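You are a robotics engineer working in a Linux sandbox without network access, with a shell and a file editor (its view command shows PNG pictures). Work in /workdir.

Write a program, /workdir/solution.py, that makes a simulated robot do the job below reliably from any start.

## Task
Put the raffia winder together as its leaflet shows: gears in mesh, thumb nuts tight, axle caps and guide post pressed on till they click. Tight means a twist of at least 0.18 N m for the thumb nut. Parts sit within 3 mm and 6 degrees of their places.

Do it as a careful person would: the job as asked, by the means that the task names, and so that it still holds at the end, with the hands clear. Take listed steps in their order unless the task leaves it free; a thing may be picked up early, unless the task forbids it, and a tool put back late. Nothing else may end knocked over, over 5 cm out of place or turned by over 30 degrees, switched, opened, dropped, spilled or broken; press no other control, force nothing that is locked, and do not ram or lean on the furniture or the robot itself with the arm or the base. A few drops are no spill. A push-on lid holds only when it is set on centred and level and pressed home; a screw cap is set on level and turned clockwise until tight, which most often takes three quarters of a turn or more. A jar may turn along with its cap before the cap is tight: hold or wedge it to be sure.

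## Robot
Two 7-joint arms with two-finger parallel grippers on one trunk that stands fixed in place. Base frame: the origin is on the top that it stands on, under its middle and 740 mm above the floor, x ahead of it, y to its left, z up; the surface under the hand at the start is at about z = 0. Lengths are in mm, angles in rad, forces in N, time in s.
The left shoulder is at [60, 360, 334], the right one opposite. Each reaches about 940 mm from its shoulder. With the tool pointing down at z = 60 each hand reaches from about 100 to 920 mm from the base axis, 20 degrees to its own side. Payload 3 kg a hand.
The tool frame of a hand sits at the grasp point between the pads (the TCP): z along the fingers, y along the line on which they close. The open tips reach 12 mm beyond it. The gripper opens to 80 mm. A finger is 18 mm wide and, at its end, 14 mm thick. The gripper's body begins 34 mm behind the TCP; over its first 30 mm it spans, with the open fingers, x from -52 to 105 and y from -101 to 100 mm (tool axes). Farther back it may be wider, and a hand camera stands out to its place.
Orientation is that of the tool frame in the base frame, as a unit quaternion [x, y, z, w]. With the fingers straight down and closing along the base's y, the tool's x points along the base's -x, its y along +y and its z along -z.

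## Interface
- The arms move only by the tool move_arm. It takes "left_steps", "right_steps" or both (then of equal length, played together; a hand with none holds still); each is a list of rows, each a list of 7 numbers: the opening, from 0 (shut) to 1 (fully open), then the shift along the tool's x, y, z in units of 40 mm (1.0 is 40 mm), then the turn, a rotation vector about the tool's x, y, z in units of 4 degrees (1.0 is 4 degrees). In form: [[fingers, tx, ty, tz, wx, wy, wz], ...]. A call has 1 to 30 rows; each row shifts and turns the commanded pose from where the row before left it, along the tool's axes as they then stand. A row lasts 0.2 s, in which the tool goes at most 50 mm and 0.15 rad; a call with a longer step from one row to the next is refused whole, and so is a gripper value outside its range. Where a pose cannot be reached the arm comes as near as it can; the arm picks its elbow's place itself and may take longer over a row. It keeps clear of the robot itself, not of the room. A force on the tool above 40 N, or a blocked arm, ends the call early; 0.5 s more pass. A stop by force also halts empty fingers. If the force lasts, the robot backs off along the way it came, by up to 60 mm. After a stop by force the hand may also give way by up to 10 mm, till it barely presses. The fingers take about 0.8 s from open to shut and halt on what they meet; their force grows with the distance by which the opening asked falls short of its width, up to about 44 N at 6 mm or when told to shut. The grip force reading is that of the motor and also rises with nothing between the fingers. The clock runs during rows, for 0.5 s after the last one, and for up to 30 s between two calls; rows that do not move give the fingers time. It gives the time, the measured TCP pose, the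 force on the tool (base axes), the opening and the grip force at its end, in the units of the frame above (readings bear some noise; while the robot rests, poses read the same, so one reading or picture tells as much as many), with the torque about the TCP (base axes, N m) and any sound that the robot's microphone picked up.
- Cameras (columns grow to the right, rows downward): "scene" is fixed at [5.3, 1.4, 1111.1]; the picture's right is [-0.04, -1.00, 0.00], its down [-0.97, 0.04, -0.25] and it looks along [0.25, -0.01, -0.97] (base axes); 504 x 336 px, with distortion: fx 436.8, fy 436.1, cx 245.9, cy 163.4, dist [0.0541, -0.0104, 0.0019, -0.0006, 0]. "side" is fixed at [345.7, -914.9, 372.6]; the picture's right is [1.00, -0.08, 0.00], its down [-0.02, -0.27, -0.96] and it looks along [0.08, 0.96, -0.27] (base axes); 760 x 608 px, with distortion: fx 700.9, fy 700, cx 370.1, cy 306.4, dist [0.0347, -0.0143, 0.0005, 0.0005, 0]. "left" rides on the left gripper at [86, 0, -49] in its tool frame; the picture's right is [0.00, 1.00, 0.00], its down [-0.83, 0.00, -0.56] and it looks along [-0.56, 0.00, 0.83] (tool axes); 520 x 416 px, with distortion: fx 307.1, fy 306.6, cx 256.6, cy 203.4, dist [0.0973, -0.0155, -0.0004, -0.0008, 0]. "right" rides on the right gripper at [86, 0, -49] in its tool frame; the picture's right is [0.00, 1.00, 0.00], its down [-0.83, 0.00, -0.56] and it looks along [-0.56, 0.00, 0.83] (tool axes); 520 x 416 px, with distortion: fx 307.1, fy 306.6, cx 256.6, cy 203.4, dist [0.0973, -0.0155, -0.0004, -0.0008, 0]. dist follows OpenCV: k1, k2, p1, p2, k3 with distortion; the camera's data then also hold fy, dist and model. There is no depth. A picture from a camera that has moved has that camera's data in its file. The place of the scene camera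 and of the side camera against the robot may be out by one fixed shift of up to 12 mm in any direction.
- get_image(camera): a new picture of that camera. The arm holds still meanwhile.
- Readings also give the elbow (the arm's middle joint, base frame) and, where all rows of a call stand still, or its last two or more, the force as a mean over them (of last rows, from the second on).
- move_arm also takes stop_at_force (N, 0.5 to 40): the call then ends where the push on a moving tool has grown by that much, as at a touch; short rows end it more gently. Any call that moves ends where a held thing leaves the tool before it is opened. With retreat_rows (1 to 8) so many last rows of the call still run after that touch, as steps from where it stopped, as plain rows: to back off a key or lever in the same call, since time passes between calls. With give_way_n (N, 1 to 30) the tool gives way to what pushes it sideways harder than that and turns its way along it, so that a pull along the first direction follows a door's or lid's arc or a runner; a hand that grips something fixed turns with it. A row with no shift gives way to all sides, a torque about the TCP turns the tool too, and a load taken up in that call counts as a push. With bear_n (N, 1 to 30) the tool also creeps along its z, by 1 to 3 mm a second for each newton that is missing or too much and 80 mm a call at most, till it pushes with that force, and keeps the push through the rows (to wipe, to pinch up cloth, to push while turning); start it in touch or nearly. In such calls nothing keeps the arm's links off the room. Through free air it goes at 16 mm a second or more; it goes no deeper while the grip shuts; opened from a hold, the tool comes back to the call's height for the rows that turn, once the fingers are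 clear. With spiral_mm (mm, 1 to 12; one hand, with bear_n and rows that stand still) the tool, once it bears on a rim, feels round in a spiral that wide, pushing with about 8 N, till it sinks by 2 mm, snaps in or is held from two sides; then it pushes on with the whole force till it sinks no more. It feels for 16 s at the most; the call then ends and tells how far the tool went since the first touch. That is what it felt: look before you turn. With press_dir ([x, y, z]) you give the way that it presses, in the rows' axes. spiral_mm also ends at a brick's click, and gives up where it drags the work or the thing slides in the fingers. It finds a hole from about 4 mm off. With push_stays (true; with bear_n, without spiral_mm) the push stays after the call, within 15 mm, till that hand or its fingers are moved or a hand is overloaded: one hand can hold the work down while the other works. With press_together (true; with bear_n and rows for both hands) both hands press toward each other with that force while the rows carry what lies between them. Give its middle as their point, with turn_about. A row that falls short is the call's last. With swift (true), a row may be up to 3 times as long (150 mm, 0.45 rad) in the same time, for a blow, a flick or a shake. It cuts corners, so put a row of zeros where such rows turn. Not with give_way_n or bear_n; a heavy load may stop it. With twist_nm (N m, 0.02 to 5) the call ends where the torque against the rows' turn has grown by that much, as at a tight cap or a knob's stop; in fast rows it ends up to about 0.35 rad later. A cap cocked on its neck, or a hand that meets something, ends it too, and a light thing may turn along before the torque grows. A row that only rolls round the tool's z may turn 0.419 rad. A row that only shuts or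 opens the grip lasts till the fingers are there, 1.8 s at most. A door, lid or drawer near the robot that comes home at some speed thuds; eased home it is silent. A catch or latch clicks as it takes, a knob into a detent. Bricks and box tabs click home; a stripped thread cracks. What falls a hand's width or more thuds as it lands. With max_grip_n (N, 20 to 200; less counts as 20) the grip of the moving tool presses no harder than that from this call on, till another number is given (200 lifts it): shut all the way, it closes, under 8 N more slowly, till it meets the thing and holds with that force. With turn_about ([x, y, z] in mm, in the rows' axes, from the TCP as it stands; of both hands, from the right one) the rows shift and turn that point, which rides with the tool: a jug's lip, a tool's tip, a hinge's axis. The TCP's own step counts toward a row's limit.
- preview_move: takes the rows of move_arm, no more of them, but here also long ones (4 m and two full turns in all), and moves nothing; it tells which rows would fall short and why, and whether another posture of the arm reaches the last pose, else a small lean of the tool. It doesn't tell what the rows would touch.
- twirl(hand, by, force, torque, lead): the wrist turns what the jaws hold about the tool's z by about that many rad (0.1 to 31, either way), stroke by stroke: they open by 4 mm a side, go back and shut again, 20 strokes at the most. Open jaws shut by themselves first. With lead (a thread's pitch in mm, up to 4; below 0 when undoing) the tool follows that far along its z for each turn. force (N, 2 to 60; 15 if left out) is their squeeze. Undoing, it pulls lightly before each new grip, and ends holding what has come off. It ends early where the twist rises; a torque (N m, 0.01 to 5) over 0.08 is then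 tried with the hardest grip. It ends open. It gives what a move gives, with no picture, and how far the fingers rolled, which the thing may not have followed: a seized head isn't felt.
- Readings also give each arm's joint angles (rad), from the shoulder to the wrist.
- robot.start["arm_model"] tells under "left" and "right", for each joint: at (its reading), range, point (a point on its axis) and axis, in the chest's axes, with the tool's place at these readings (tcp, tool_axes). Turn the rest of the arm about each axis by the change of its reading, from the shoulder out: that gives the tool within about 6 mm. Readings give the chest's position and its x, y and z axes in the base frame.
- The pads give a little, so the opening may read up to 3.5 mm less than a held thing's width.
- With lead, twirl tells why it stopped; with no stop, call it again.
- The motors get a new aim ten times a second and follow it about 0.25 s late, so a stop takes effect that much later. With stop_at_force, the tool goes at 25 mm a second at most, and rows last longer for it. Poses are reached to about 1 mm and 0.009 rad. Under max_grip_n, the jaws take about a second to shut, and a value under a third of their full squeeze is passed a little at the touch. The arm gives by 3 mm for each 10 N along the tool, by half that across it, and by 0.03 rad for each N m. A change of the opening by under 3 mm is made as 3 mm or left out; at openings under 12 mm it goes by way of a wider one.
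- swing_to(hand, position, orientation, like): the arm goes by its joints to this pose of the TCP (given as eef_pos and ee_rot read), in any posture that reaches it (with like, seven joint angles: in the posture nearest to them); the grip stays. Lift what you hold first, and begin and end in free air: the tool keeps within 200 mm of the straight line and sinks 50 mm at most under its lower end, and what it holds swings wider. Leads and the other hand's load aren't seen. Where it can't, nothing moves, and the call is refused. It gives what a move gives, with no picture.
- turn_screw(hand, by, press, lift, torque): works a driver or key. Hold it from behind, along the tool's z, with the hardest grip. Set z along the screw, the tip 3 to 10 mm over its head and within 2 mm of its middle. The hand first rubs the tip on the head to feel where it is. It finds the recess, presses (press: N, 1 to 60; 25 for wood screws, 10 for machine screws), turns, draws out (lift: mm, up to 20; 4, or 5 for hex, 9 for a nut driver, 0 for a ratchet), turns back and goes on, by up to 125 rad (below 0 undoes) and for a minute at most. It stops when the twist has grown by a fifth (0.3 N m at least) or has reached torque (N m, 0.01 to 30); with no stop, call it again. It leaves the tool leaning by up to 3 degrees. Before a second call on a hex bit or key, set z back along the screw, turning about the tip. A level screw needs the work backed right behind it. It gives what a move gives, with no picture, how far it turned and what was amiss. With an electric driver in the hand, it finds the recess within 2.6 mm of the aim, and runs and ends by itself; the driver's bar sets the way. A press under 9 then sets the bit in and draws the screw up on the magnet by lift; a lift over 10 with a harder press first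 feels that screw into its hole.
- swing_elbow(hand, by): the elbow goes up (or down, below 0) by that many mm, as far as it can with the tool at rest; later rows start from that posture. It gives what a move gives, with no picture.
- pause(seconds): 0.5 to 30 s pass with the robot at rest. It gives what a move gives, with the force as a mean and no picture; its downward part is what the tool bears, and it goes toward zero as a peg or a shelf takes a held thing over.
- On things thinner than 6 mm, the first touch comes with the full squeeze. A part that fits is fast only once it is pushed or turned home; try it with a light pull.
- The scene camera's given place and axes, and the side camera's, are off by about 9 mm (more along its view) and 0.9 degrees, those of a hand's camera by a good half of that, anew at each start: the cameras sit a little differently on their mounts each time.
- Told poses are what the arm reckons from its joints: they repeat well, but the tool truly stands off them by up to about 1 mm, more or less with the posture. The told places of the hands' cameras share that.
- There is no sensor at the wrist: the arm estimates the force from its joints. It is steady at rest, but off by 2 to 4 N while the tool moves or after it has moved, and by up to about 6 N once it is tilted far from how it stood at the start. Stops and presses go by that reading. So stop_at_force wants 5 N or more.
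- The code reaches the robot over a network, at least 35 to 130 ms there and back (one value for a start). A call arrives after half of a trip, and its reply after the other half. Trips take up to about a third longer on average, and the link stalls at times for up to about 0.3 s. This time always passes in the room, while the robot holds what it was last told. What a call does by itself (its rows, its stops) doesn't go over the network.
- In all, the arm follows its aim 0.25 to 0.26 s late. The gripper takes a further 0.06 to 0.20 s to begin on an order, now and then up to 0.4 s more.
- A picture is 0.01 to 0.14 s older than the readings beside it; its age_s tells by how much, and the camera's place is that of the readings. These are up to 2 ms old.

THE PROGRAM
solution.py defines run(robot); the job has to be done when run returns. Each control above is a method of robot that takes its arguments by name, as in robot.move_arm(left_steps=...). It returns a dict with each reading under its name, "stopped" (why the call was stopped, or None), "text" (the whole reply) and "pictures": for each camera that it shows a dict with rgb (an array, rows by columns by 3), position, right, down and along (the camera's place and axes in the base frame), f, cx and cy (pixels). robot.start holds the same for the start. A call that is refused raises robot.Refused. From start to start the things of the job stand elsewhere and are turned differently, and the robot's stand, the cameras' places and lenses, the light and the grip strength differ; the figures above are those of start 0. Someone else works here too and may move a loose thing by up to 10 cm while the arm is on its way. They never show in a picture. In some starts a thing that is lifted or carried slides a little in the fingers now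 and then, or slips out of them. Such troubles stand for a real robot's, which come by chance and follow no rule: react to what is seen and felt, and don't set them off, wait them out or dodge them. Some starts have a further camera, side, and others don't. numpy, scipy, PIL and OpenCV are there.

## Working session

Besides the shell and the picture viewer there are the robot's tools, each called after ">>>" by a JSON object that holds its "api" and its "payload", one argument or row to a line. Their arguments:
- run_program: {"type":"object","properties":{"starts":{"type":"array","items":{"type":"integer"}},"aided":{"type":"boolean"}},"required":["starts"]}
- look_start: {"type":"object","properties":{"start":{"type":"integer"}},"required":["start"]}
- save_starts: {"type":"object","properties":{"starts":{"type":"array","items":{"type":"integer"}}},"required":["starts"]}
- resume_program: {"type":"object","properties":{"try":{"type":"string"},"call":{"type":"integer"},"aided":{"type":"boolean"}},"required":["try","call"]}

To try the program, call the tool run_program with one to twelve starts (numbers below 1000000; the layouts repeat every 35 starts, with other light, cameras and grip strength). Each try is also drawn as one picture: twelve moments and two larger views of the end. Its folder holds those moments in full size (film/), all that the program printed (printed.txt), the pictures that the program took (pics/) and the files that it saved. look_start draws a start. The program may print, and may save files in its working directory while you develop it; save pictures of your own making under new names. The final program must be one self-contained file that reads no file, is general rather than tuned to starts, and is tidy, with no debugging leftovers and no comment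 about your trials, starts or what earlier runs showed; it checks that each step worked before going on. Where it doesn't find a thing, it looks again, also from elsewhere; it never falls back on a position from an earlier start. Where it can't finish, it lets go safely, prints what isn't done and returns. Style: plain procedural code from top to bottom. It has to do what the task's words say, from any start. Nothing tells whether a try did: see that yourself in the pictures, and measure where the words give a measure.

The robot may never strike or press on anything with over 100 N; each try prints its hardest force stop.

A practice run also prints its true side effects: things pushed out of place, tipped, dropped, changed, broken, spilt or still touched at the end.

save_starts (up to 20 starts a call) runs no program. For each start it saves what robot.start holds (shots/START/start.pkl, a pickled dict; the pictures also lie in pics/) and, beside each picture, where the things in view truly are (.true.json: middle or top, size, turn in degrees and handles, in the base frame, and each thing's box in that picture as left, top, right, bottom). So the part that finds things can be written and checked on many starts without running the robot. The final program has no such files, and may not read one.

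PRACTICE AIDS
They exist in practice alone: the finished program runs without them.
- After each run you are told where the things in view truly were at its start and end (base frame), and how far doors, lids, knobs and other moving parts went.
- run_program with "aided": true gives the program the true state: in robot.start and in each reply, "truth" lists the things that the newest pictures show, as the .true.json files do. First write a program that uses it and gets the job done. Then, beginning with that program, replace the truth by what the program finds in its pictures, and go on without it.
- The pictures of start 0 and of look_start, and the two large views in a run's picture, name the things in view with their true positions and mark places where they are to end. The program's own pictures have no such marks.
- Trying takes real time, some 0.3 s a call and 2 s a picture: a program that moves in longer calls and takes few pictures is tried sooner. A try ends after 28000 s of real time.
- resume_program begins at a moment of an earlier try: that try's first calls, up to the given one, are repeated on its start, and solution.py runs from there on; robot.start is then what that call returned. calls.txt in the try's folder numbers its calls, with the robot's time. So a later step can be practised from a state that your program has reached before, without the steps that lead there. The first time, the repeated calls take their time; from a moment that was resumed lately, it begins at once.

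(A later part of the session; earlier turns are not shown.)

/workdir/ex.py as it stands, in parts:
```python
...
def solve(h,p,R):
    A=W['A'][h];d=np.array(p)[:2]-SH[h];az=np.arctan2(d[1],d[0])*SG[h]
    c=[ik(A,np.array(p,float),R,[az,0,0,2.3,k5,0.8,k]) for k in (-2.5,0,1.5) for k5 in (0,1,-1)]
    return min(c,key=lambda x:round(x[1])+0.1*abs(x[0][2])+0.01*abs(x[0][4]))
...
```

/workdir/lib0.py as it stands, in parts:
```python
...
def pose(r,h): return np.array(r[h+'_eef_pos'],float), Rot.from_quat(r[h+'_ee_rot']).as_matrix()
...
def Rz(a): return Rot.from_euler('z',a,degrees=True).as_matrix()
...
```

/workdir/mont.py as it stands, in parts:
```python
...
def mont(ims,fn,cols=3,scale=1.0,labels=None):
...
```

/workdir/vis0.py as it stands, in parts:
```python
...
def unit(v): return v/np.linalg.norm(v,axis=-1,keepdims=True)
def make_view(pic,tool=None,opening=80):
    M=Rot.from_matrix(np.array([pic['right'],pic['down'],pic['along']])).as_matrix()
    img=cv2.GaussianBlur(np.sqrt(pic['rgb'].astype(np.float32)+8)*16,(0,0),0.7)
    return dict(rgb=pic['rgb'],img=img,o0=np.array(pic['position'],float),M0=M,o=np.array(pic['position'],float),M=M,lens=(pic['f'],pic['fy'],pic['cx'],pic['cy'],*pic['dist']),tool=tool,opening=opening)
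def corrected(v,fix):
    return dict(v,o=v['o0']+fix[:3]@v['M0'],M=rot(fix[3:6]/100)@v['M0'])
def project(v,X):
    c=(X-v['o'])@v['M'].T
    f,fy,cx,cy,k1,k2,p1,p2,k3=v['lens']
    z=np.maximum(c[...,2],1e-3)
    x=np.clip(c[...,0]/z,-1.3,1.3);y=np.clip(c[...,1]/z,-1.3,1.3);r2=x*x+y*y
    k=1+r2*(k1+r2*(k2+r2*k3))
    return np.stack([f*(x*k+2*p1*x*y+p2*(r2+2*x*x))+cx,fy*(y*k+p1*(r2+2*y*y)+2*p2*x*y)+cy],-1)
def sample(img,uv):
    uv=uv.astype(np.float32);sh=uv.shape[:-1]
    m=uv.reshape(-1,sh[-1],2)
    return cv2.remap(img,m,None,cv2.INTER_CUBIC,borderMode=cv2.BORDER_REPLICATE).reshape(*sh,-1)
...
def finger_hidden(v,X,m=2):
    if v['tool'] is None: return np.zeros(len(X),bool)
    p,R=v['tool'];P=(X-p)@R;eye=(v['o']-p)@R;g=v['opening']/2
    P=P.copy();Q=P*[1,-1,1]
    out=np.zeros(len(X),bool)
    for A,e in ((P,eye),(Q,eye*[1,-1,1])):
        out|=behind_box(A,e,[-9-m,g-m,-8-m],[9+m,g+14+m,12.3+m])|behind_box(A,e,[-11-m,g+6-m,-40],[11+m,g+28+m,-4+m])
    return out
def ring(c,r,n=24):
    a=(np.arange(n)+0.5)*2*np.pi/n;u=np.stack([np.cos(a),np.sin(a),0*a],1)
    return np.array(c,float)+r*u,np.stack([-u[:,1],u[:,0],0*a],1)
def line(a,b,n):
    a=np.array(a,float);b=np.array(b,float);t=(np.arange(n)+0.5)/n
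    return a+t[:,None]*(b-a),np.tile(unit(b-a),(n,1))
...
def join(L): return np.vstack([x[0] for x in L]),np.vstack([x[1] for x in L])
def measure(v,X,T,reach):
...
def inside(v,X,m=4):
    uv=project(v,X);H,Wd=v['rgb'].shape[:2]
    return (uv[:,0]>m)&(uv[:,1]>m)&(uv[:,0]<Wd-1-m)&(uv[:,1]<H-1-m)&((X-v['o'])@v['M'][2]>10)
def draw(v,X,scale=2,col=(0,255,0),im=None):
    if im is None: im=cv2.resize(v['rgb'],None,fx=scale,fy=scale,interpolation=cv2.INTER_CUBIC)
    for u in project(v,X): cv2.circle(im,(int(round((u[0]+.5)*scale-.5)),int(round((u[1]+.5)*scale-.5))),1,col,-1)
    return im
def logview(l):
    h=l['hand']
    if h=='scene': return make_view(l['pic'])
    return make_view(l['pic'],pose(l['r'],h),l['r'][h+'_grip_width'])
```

```bash
cd /workdir && export OMP_NUM_THREADS=1 OPENBLAS_NUM_THREADS=1 && cat > obs.py <<'EOF'
from vis1 import *; from mont import *
C=pickle.load(open('cams.pkl','rb'))
def box(lo,hi):
    E=[]
    for ax in range(3):
        for a in (0,1):
            for b in (0,1):
                p=[0,0,0];o=[i for i in range(3) if i!=ax]
                p[o[0]]=(lo,hi)[a][o[0]];p[o[1]]=(lo,hi)[b][o[1]];q=list(p);p[ax]=lo[ax];q[ax]=hi[ax];E.append(line(p,q,25))
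    return E
for f in ('runs/008_start4','runs/008_start18','runs/008_start28'):
    L=pickle.load(open(f+'/log.pkl','rb'))
    g=[x for x in json.load(open('shots/%s/pics/000_scene.true.json'%f.split('start')[1]))['things'] if x['name']=='gear guard'][0]
    V=[]
    for l in L:
        if l['name'] in ('leaflet','survey','base','guard','post'):
            c=C[f][int(l['hand']=='right')];v=corrected(logview(l),c[:6]);v['K']=np.array([g['centre'][0]-115+c[6],g['centre'][1]+c[7],0]);v['n']=l['name'];V.append(v)
    G=np.array([168,2,317,265,-171,230.])
    def mdl(G): a,b,c,d,y0,y1=G;return join([line([a,y0,b],[a,y1,b],40),line([c,y0,d],[c,y1,d],40),line([a,y0,b],[c,y0,d],30),line([a,y1,b],[c,y1,d],30)])
    for reach in (8,6,4,3,3,2,2):
        H=np.eye(6)*.01;B=np.zeros(6)
        for v in V:
            X,T=mdl(G);X=X+v['K'];ok=inside(v,X)&~finger_hidden(v,X);tg,nr,w,off=measure(v,X,T,reach);w=w*ok/(1+(off/(.35*reach))**2);u0=project(v,X)
            J=np.stack([((project(v,mdl(G+0.01*e)[0]+v['K'])-u0)*nr).sum(1)/.01 for e in np.eye(6)],1);H+=J.T@(J*w[:,None]);B+=J.T@(w*off)
        G+=np.linalg.solve(H,B)
    print(f,g['centre'],G)
    if f.endswith('18'):
        ims=[]
        for v in [v for v in V if v['n']=='leaflet'][:1]+[v for v in V if v['n']=='survey'][4:5]:
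            X=np.vstack([mdl(G)[0],line([400,-700,0],[400,700,0],150)[0]])+v['K'];ims.append(draw(v,X[inside(v,X)],1.3)[::-1,::-1])
        for l in L:
            if l['name']=='mast':
                v=corrected(logview(l),C[f][int(l['hand']=='right')][:6])
                X=join(box([-100,-28,70],[75,28,85])+[ring([0,0,0],48,40),ring([0,0,35],48,40),line([0,0,85],[-60,0,400],40)]+sum([[ring([60,s*360,0],85,60)]+box([-35,min(s*205,s*360),0],[155,max(s*205,s*360),15]) for s in (1,-1)],[]))[0]
                ims.append(draw(v,X[inside(v,X)],1.3)[::-1,::-1])
        mont(ims,'v/a.png',2)
EOF
python obs.py
```

```text
runs/008_start4 [500.0, -35.0, 15.0] [ 177.12    5.24  314.73  263.85 -170.72  231.4 ]
runs/008_start18 [500.0, -35.0, 15.0] [ 157.61   12.12  304.55  265.11 -166.45  220.89]
runs/008_start28 [500.0, 65.0, 15.0] [ 171.92    5.56  315.74  268.21 -170.45  230.12]
```

View /workdir/v/a.png

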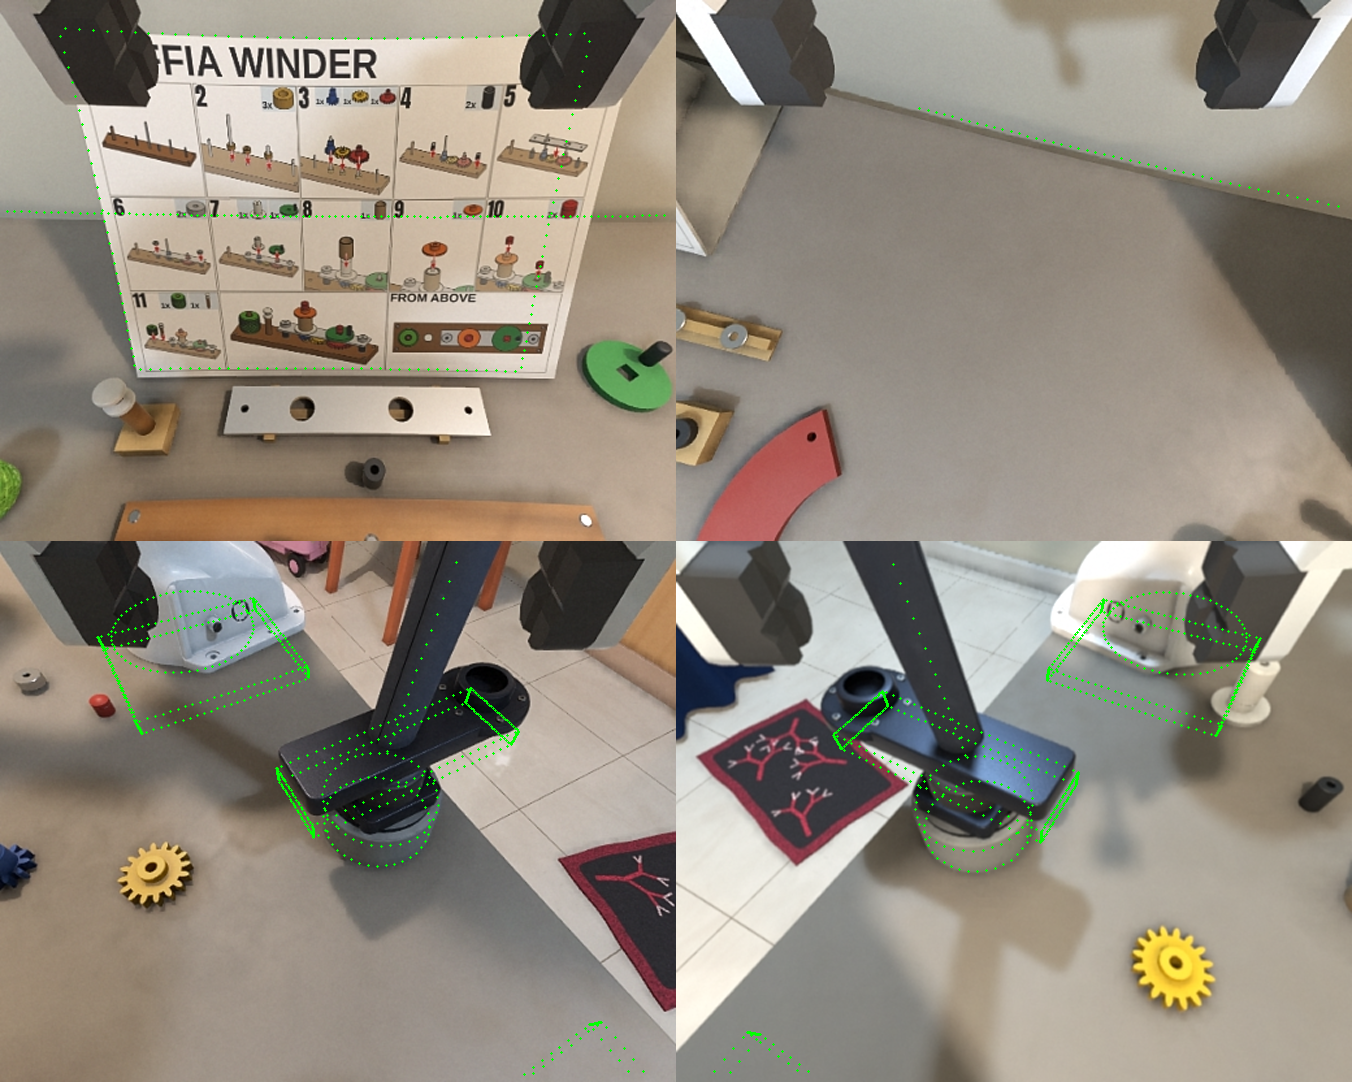

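```bash
cd /workdir && export OMP_NUM_THREADS=1 OPENBLAS_NUM_THREADS=1 && cat > lf.py <<'EOF'
from vis1 import *; from mont import *
ims=[];lab=[]
for s in range(35):
    st=pickle.load(open(f'shots/{s}/start.pkl','rb'));v=make_view(st['pictures']['scene'])
    g=[x for x in json.load(open(f'shots/{s}/pics/000_scene.true.json'))['things'] if x['name']=='gear guard'][0]
    R=Rz(g['yaw']+90);K=np.array([*g['centre'][:2],0])-R@[115,0,0]
    X,Y=np.meshgrid(np.arange(230,-60,-2.),np.arange(290,-290,-2.),indexing='ij')
    P=np.stack([X,Y,0*X+10],-1)@R.T+K
    ims.append(sample(v['rgb'],project(v,P)));lab.append(f"{s} {g['centre'][0]:.0f},{g['centre'][1]:.0f}")
mont(ims,'v/a.png',5,1,lab)
EOF
python lf.py
```

```text
(no output)
```

View /workdir/v/a.png

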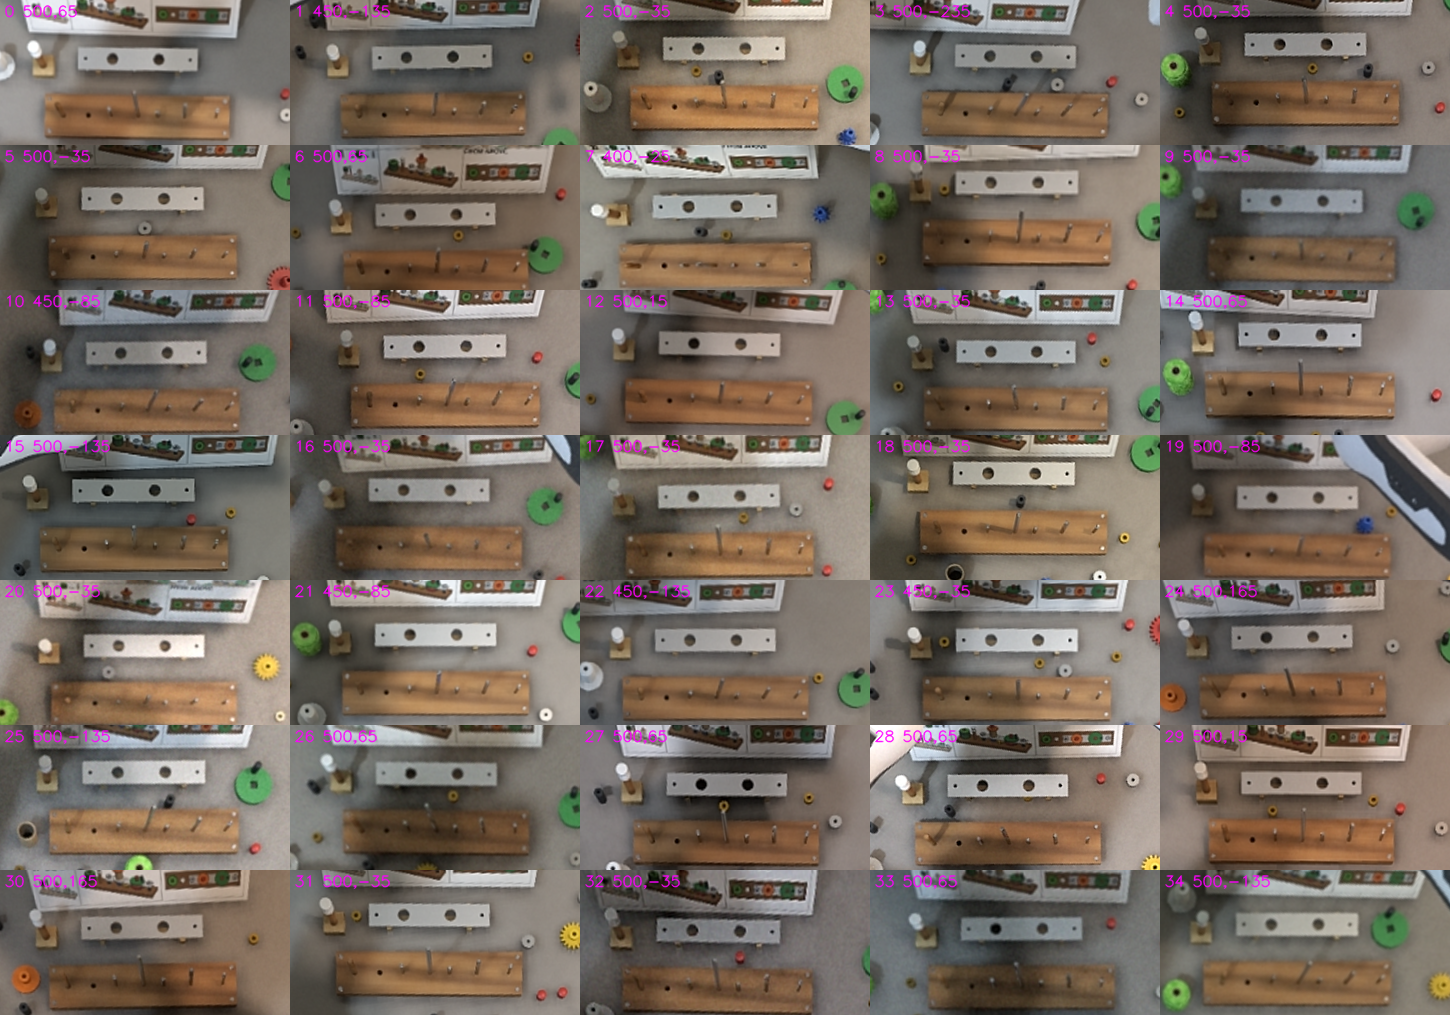

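```bash
cd /workdir && export OMP_NUM_THREADS=1 OPENBLAS_NUM_THREADS=1 && cat > lf.py <<'EOF'
from vis1 import *; from mont import *
C=pickle.load(open('cams.pkl','rb'))
f='runs/008_start28';L=pickle.load(open(f+'/log.pkl','rb'))
ims=[]
for l in L:
    if l['name']=='leaflet':
        c=C[f][int(l['hand']=='right')];v=corrected(logview(l),c[:6]);K=np.array([385+c[6],65+c[7],0])
        s,u=np.meshgrid(np.arange(320,-20,-1.),np.arange(220,-220,-1.),indexing='ij')
        a=np.radians(28.7);P=np.stack([171.9+s*np.sin(a),29.8+u,5.5+s*np.cos(a)],-1)+K
        im=sample(v['rgb'],project(v,P));ims.append(im)
        g=im.astype(float).mean(2);from scipy.signal import find_peaks
        for name,prof,ax in (('rows',np.median(g[:,30:-30],1),s[:,0]),('cols',np.median(g[80:220],0),u[0]),('cols low',np.median(g[230:300],0),u[0])):
            print(name,ax[find_peaks(-prof,prominence=12)[0]])
# mast triangulation by overlay
f='runs/008_start18';L=pickle.load(open(f+'/log.pkl','rb'))
M=[corrected(logview(l),C[f][int(l['hand']=='right')][:6]) for l in L if l['name']=='mast']
def tri(a,b):
    A=np.zeros((3,3));B=np.zeros(3)
    for v,(x,y) in zip(M,(a,b)):
        u=np.array([519-x/1.6,415-y/1.6]);f_,fy,cx,cy,*d=v['lens']
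        n=cv2.undistortPoints(u.reshape(1,1,2),np.array([[f_,0,cx],[0,fy,cy],[0,0,1]]),np.array(d)).ravel();r=unit(np.r_[n,1]@v['M']);Q=np.eye(3)-np.outer(r,r);A+=Q;B+=Q@v['o']
    return np.linalg.solve(A,B)
o=np.array([832,666])
print('plate front corners',tri((345,930-666),np.array((1283,990))-o),tri((388,985-666),np.array((1323,932))-o),'ring top',tri((596,840-666),np.array((1066,846))-o),'pole foot',tri((482,905-666),np.array((1185,908))-o))
for v,pp in zip(M,(((482,905),(567,670)),((1185-832,908),(1095-832,670)))):
    for x,y in pp:
        u=np.array([519-x/1.6,415-(y-666)/1.6]);f_,fy,cx,cy,*d=v['lens']
        n=cv2.undistortPoints(u.reshape(1,1,2),np.array([[f_,0,cx],[0,fy,cy],[0,0,1]]),np.array(d)).ravel();r=np.r_[n,1]@v['M'];print('pole',v['o']-r*v['o'][1]/r[1])
L=pickle.load(open('runs/007_start0/log.pkl','rb'));print([(i,l['name']) for i,l in enumerate(L)])
mont(ims,'v/a.png',2)
EOF
python lf.py
```

```text
rows [291. 283. 277. 269. 219. 169. 121.  99.  44.  36.  -1.]
cols [ 154.   75.   49.   35.   19.   -5.  -41.  -84. -123. -163. -189.]
cols low [ 167.  154.  143.  115.   74.   44.   42.   31.   12.   -4.  -40.  -86.  -96. -101. -105. -118. -132. -136. -147. -156. -162.]
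rows [291. 284. 269. 259. 215. 183. 122.  99.  95.  46.  37.   6.  -4.]
cols [ 154.   75.   35.   21.   -6.  -41.  -84. -123. -164. -188.]
cols low [ 166.  154.  143.  131.  117.   93.   74.   46.   32.   28.   -3.  -47.  -86.  -96. -101. -105. -110. -114. -117. -132. -136. -145. -156. -162.]
plate front corners [ 72.16 -20.94 102.94] [ 71.14  23.55 103.19] ring top [-78.49  -0.53 116.81] pole foot [ -1.25   1.13 104.94]
pole [ -2.38   0.   103.6 ]
pole [-23.86   0.   213.9 ]
pole [ -0.08   0.   106.31]
pole [-21.89   0.   215.12]
[(0, 'hand side'), (1, 'side'), (2, 'hand back'), (3, 'hand cam'), (4, 'hand below'), (5, 'hand below'), (6, 'post held'), (7, 'post held up'), (8, 'post'), (9, 'post'), (10, 'reel held'), (11, 'reel held up'), (12, 'reel'), (13, 'reel'), (14, 'flange held'), (15, 'flange held up'), (16, 'flange'), (17, 'flange'), (18, 'nut held'), (19, 'nut held up'), (20, 'nut'), (21, 'nut'), (22, 'bush held'), (23, 'bush held up'), (24, 'bush'), (25, 'bush')]
```

View /workdir/v/a.png

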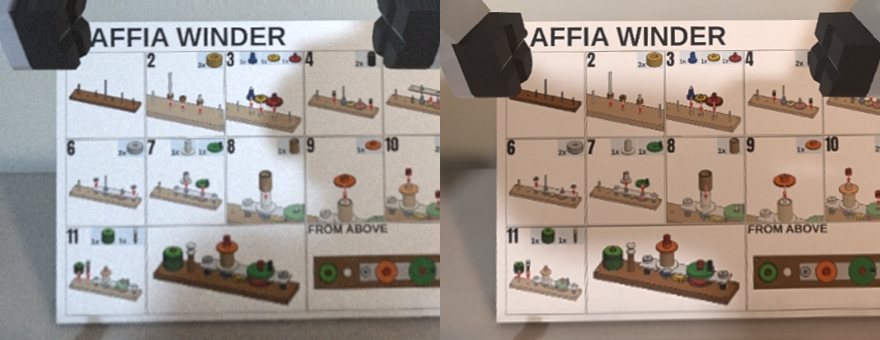

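```bash
cd /workdir && python -c "
from vis0 import *; from mont import *
L=pickle.load(open('runs/007_start0/log.pkl','rb'))
mont([L[i]['pic']['rgb'][::-1,::-1] for i in (2,3,9,12,13,21)],'v/a.png',3,1,[2,3,9,12,13,21])
for i in (2,3,9,12,13,21): print(i,L[i]['hand'],np.array(L[i]['pic']['position']),np.array(L[i]['pic']['along']),[(h,pose(L[i]['r'],h)[0],pose(L[i]['r'],h)[1][:,2],L[i]['r'][h+'_grip_width']) for h in ('left','right') if h!=L[i]['hand']])
"
```

```text
2 right [ 399.8 -149.5  298.9] [-0.  1.  0.] [('left', array([430. , 130.3, 260. ]), array([-0., -0., -1.]), 80.1)]
3 right [ 399.8 -149.6  298.9] [-0.  1.  0.] [('left', array([429.9, 130. , 259.4]), array([ 0., -0., -1.]), 80.1)]
9 right [ 399.8 -149.6  298.9] [-0.  1.  0.] [('left', array([399.9, -24.6, 289.7]), array([ 0.53, -0.85, -0.  ]), 21.9)]
12 right [ 399.8 -149.6  299. ] [-0.  1.  0.] [('left', array([399.6, -24.7, 290.4]), array([ 0., -1.,  0.]), 26.9)]
13 right [ 399.7 -149.5  298.9] [-0.  1.  0.] [('left', array([399.4, -25.2, 290. ]), array([ 0.53, -0.85, -0.  ]), 26.9)]
21 right [ 399.6 -149.7  298.6] [-0.  1.  0.] [('left', array([402.6, -22.8, 288.4]), array([ 0.24, -0.97,  0.01]), 25.0)]
```

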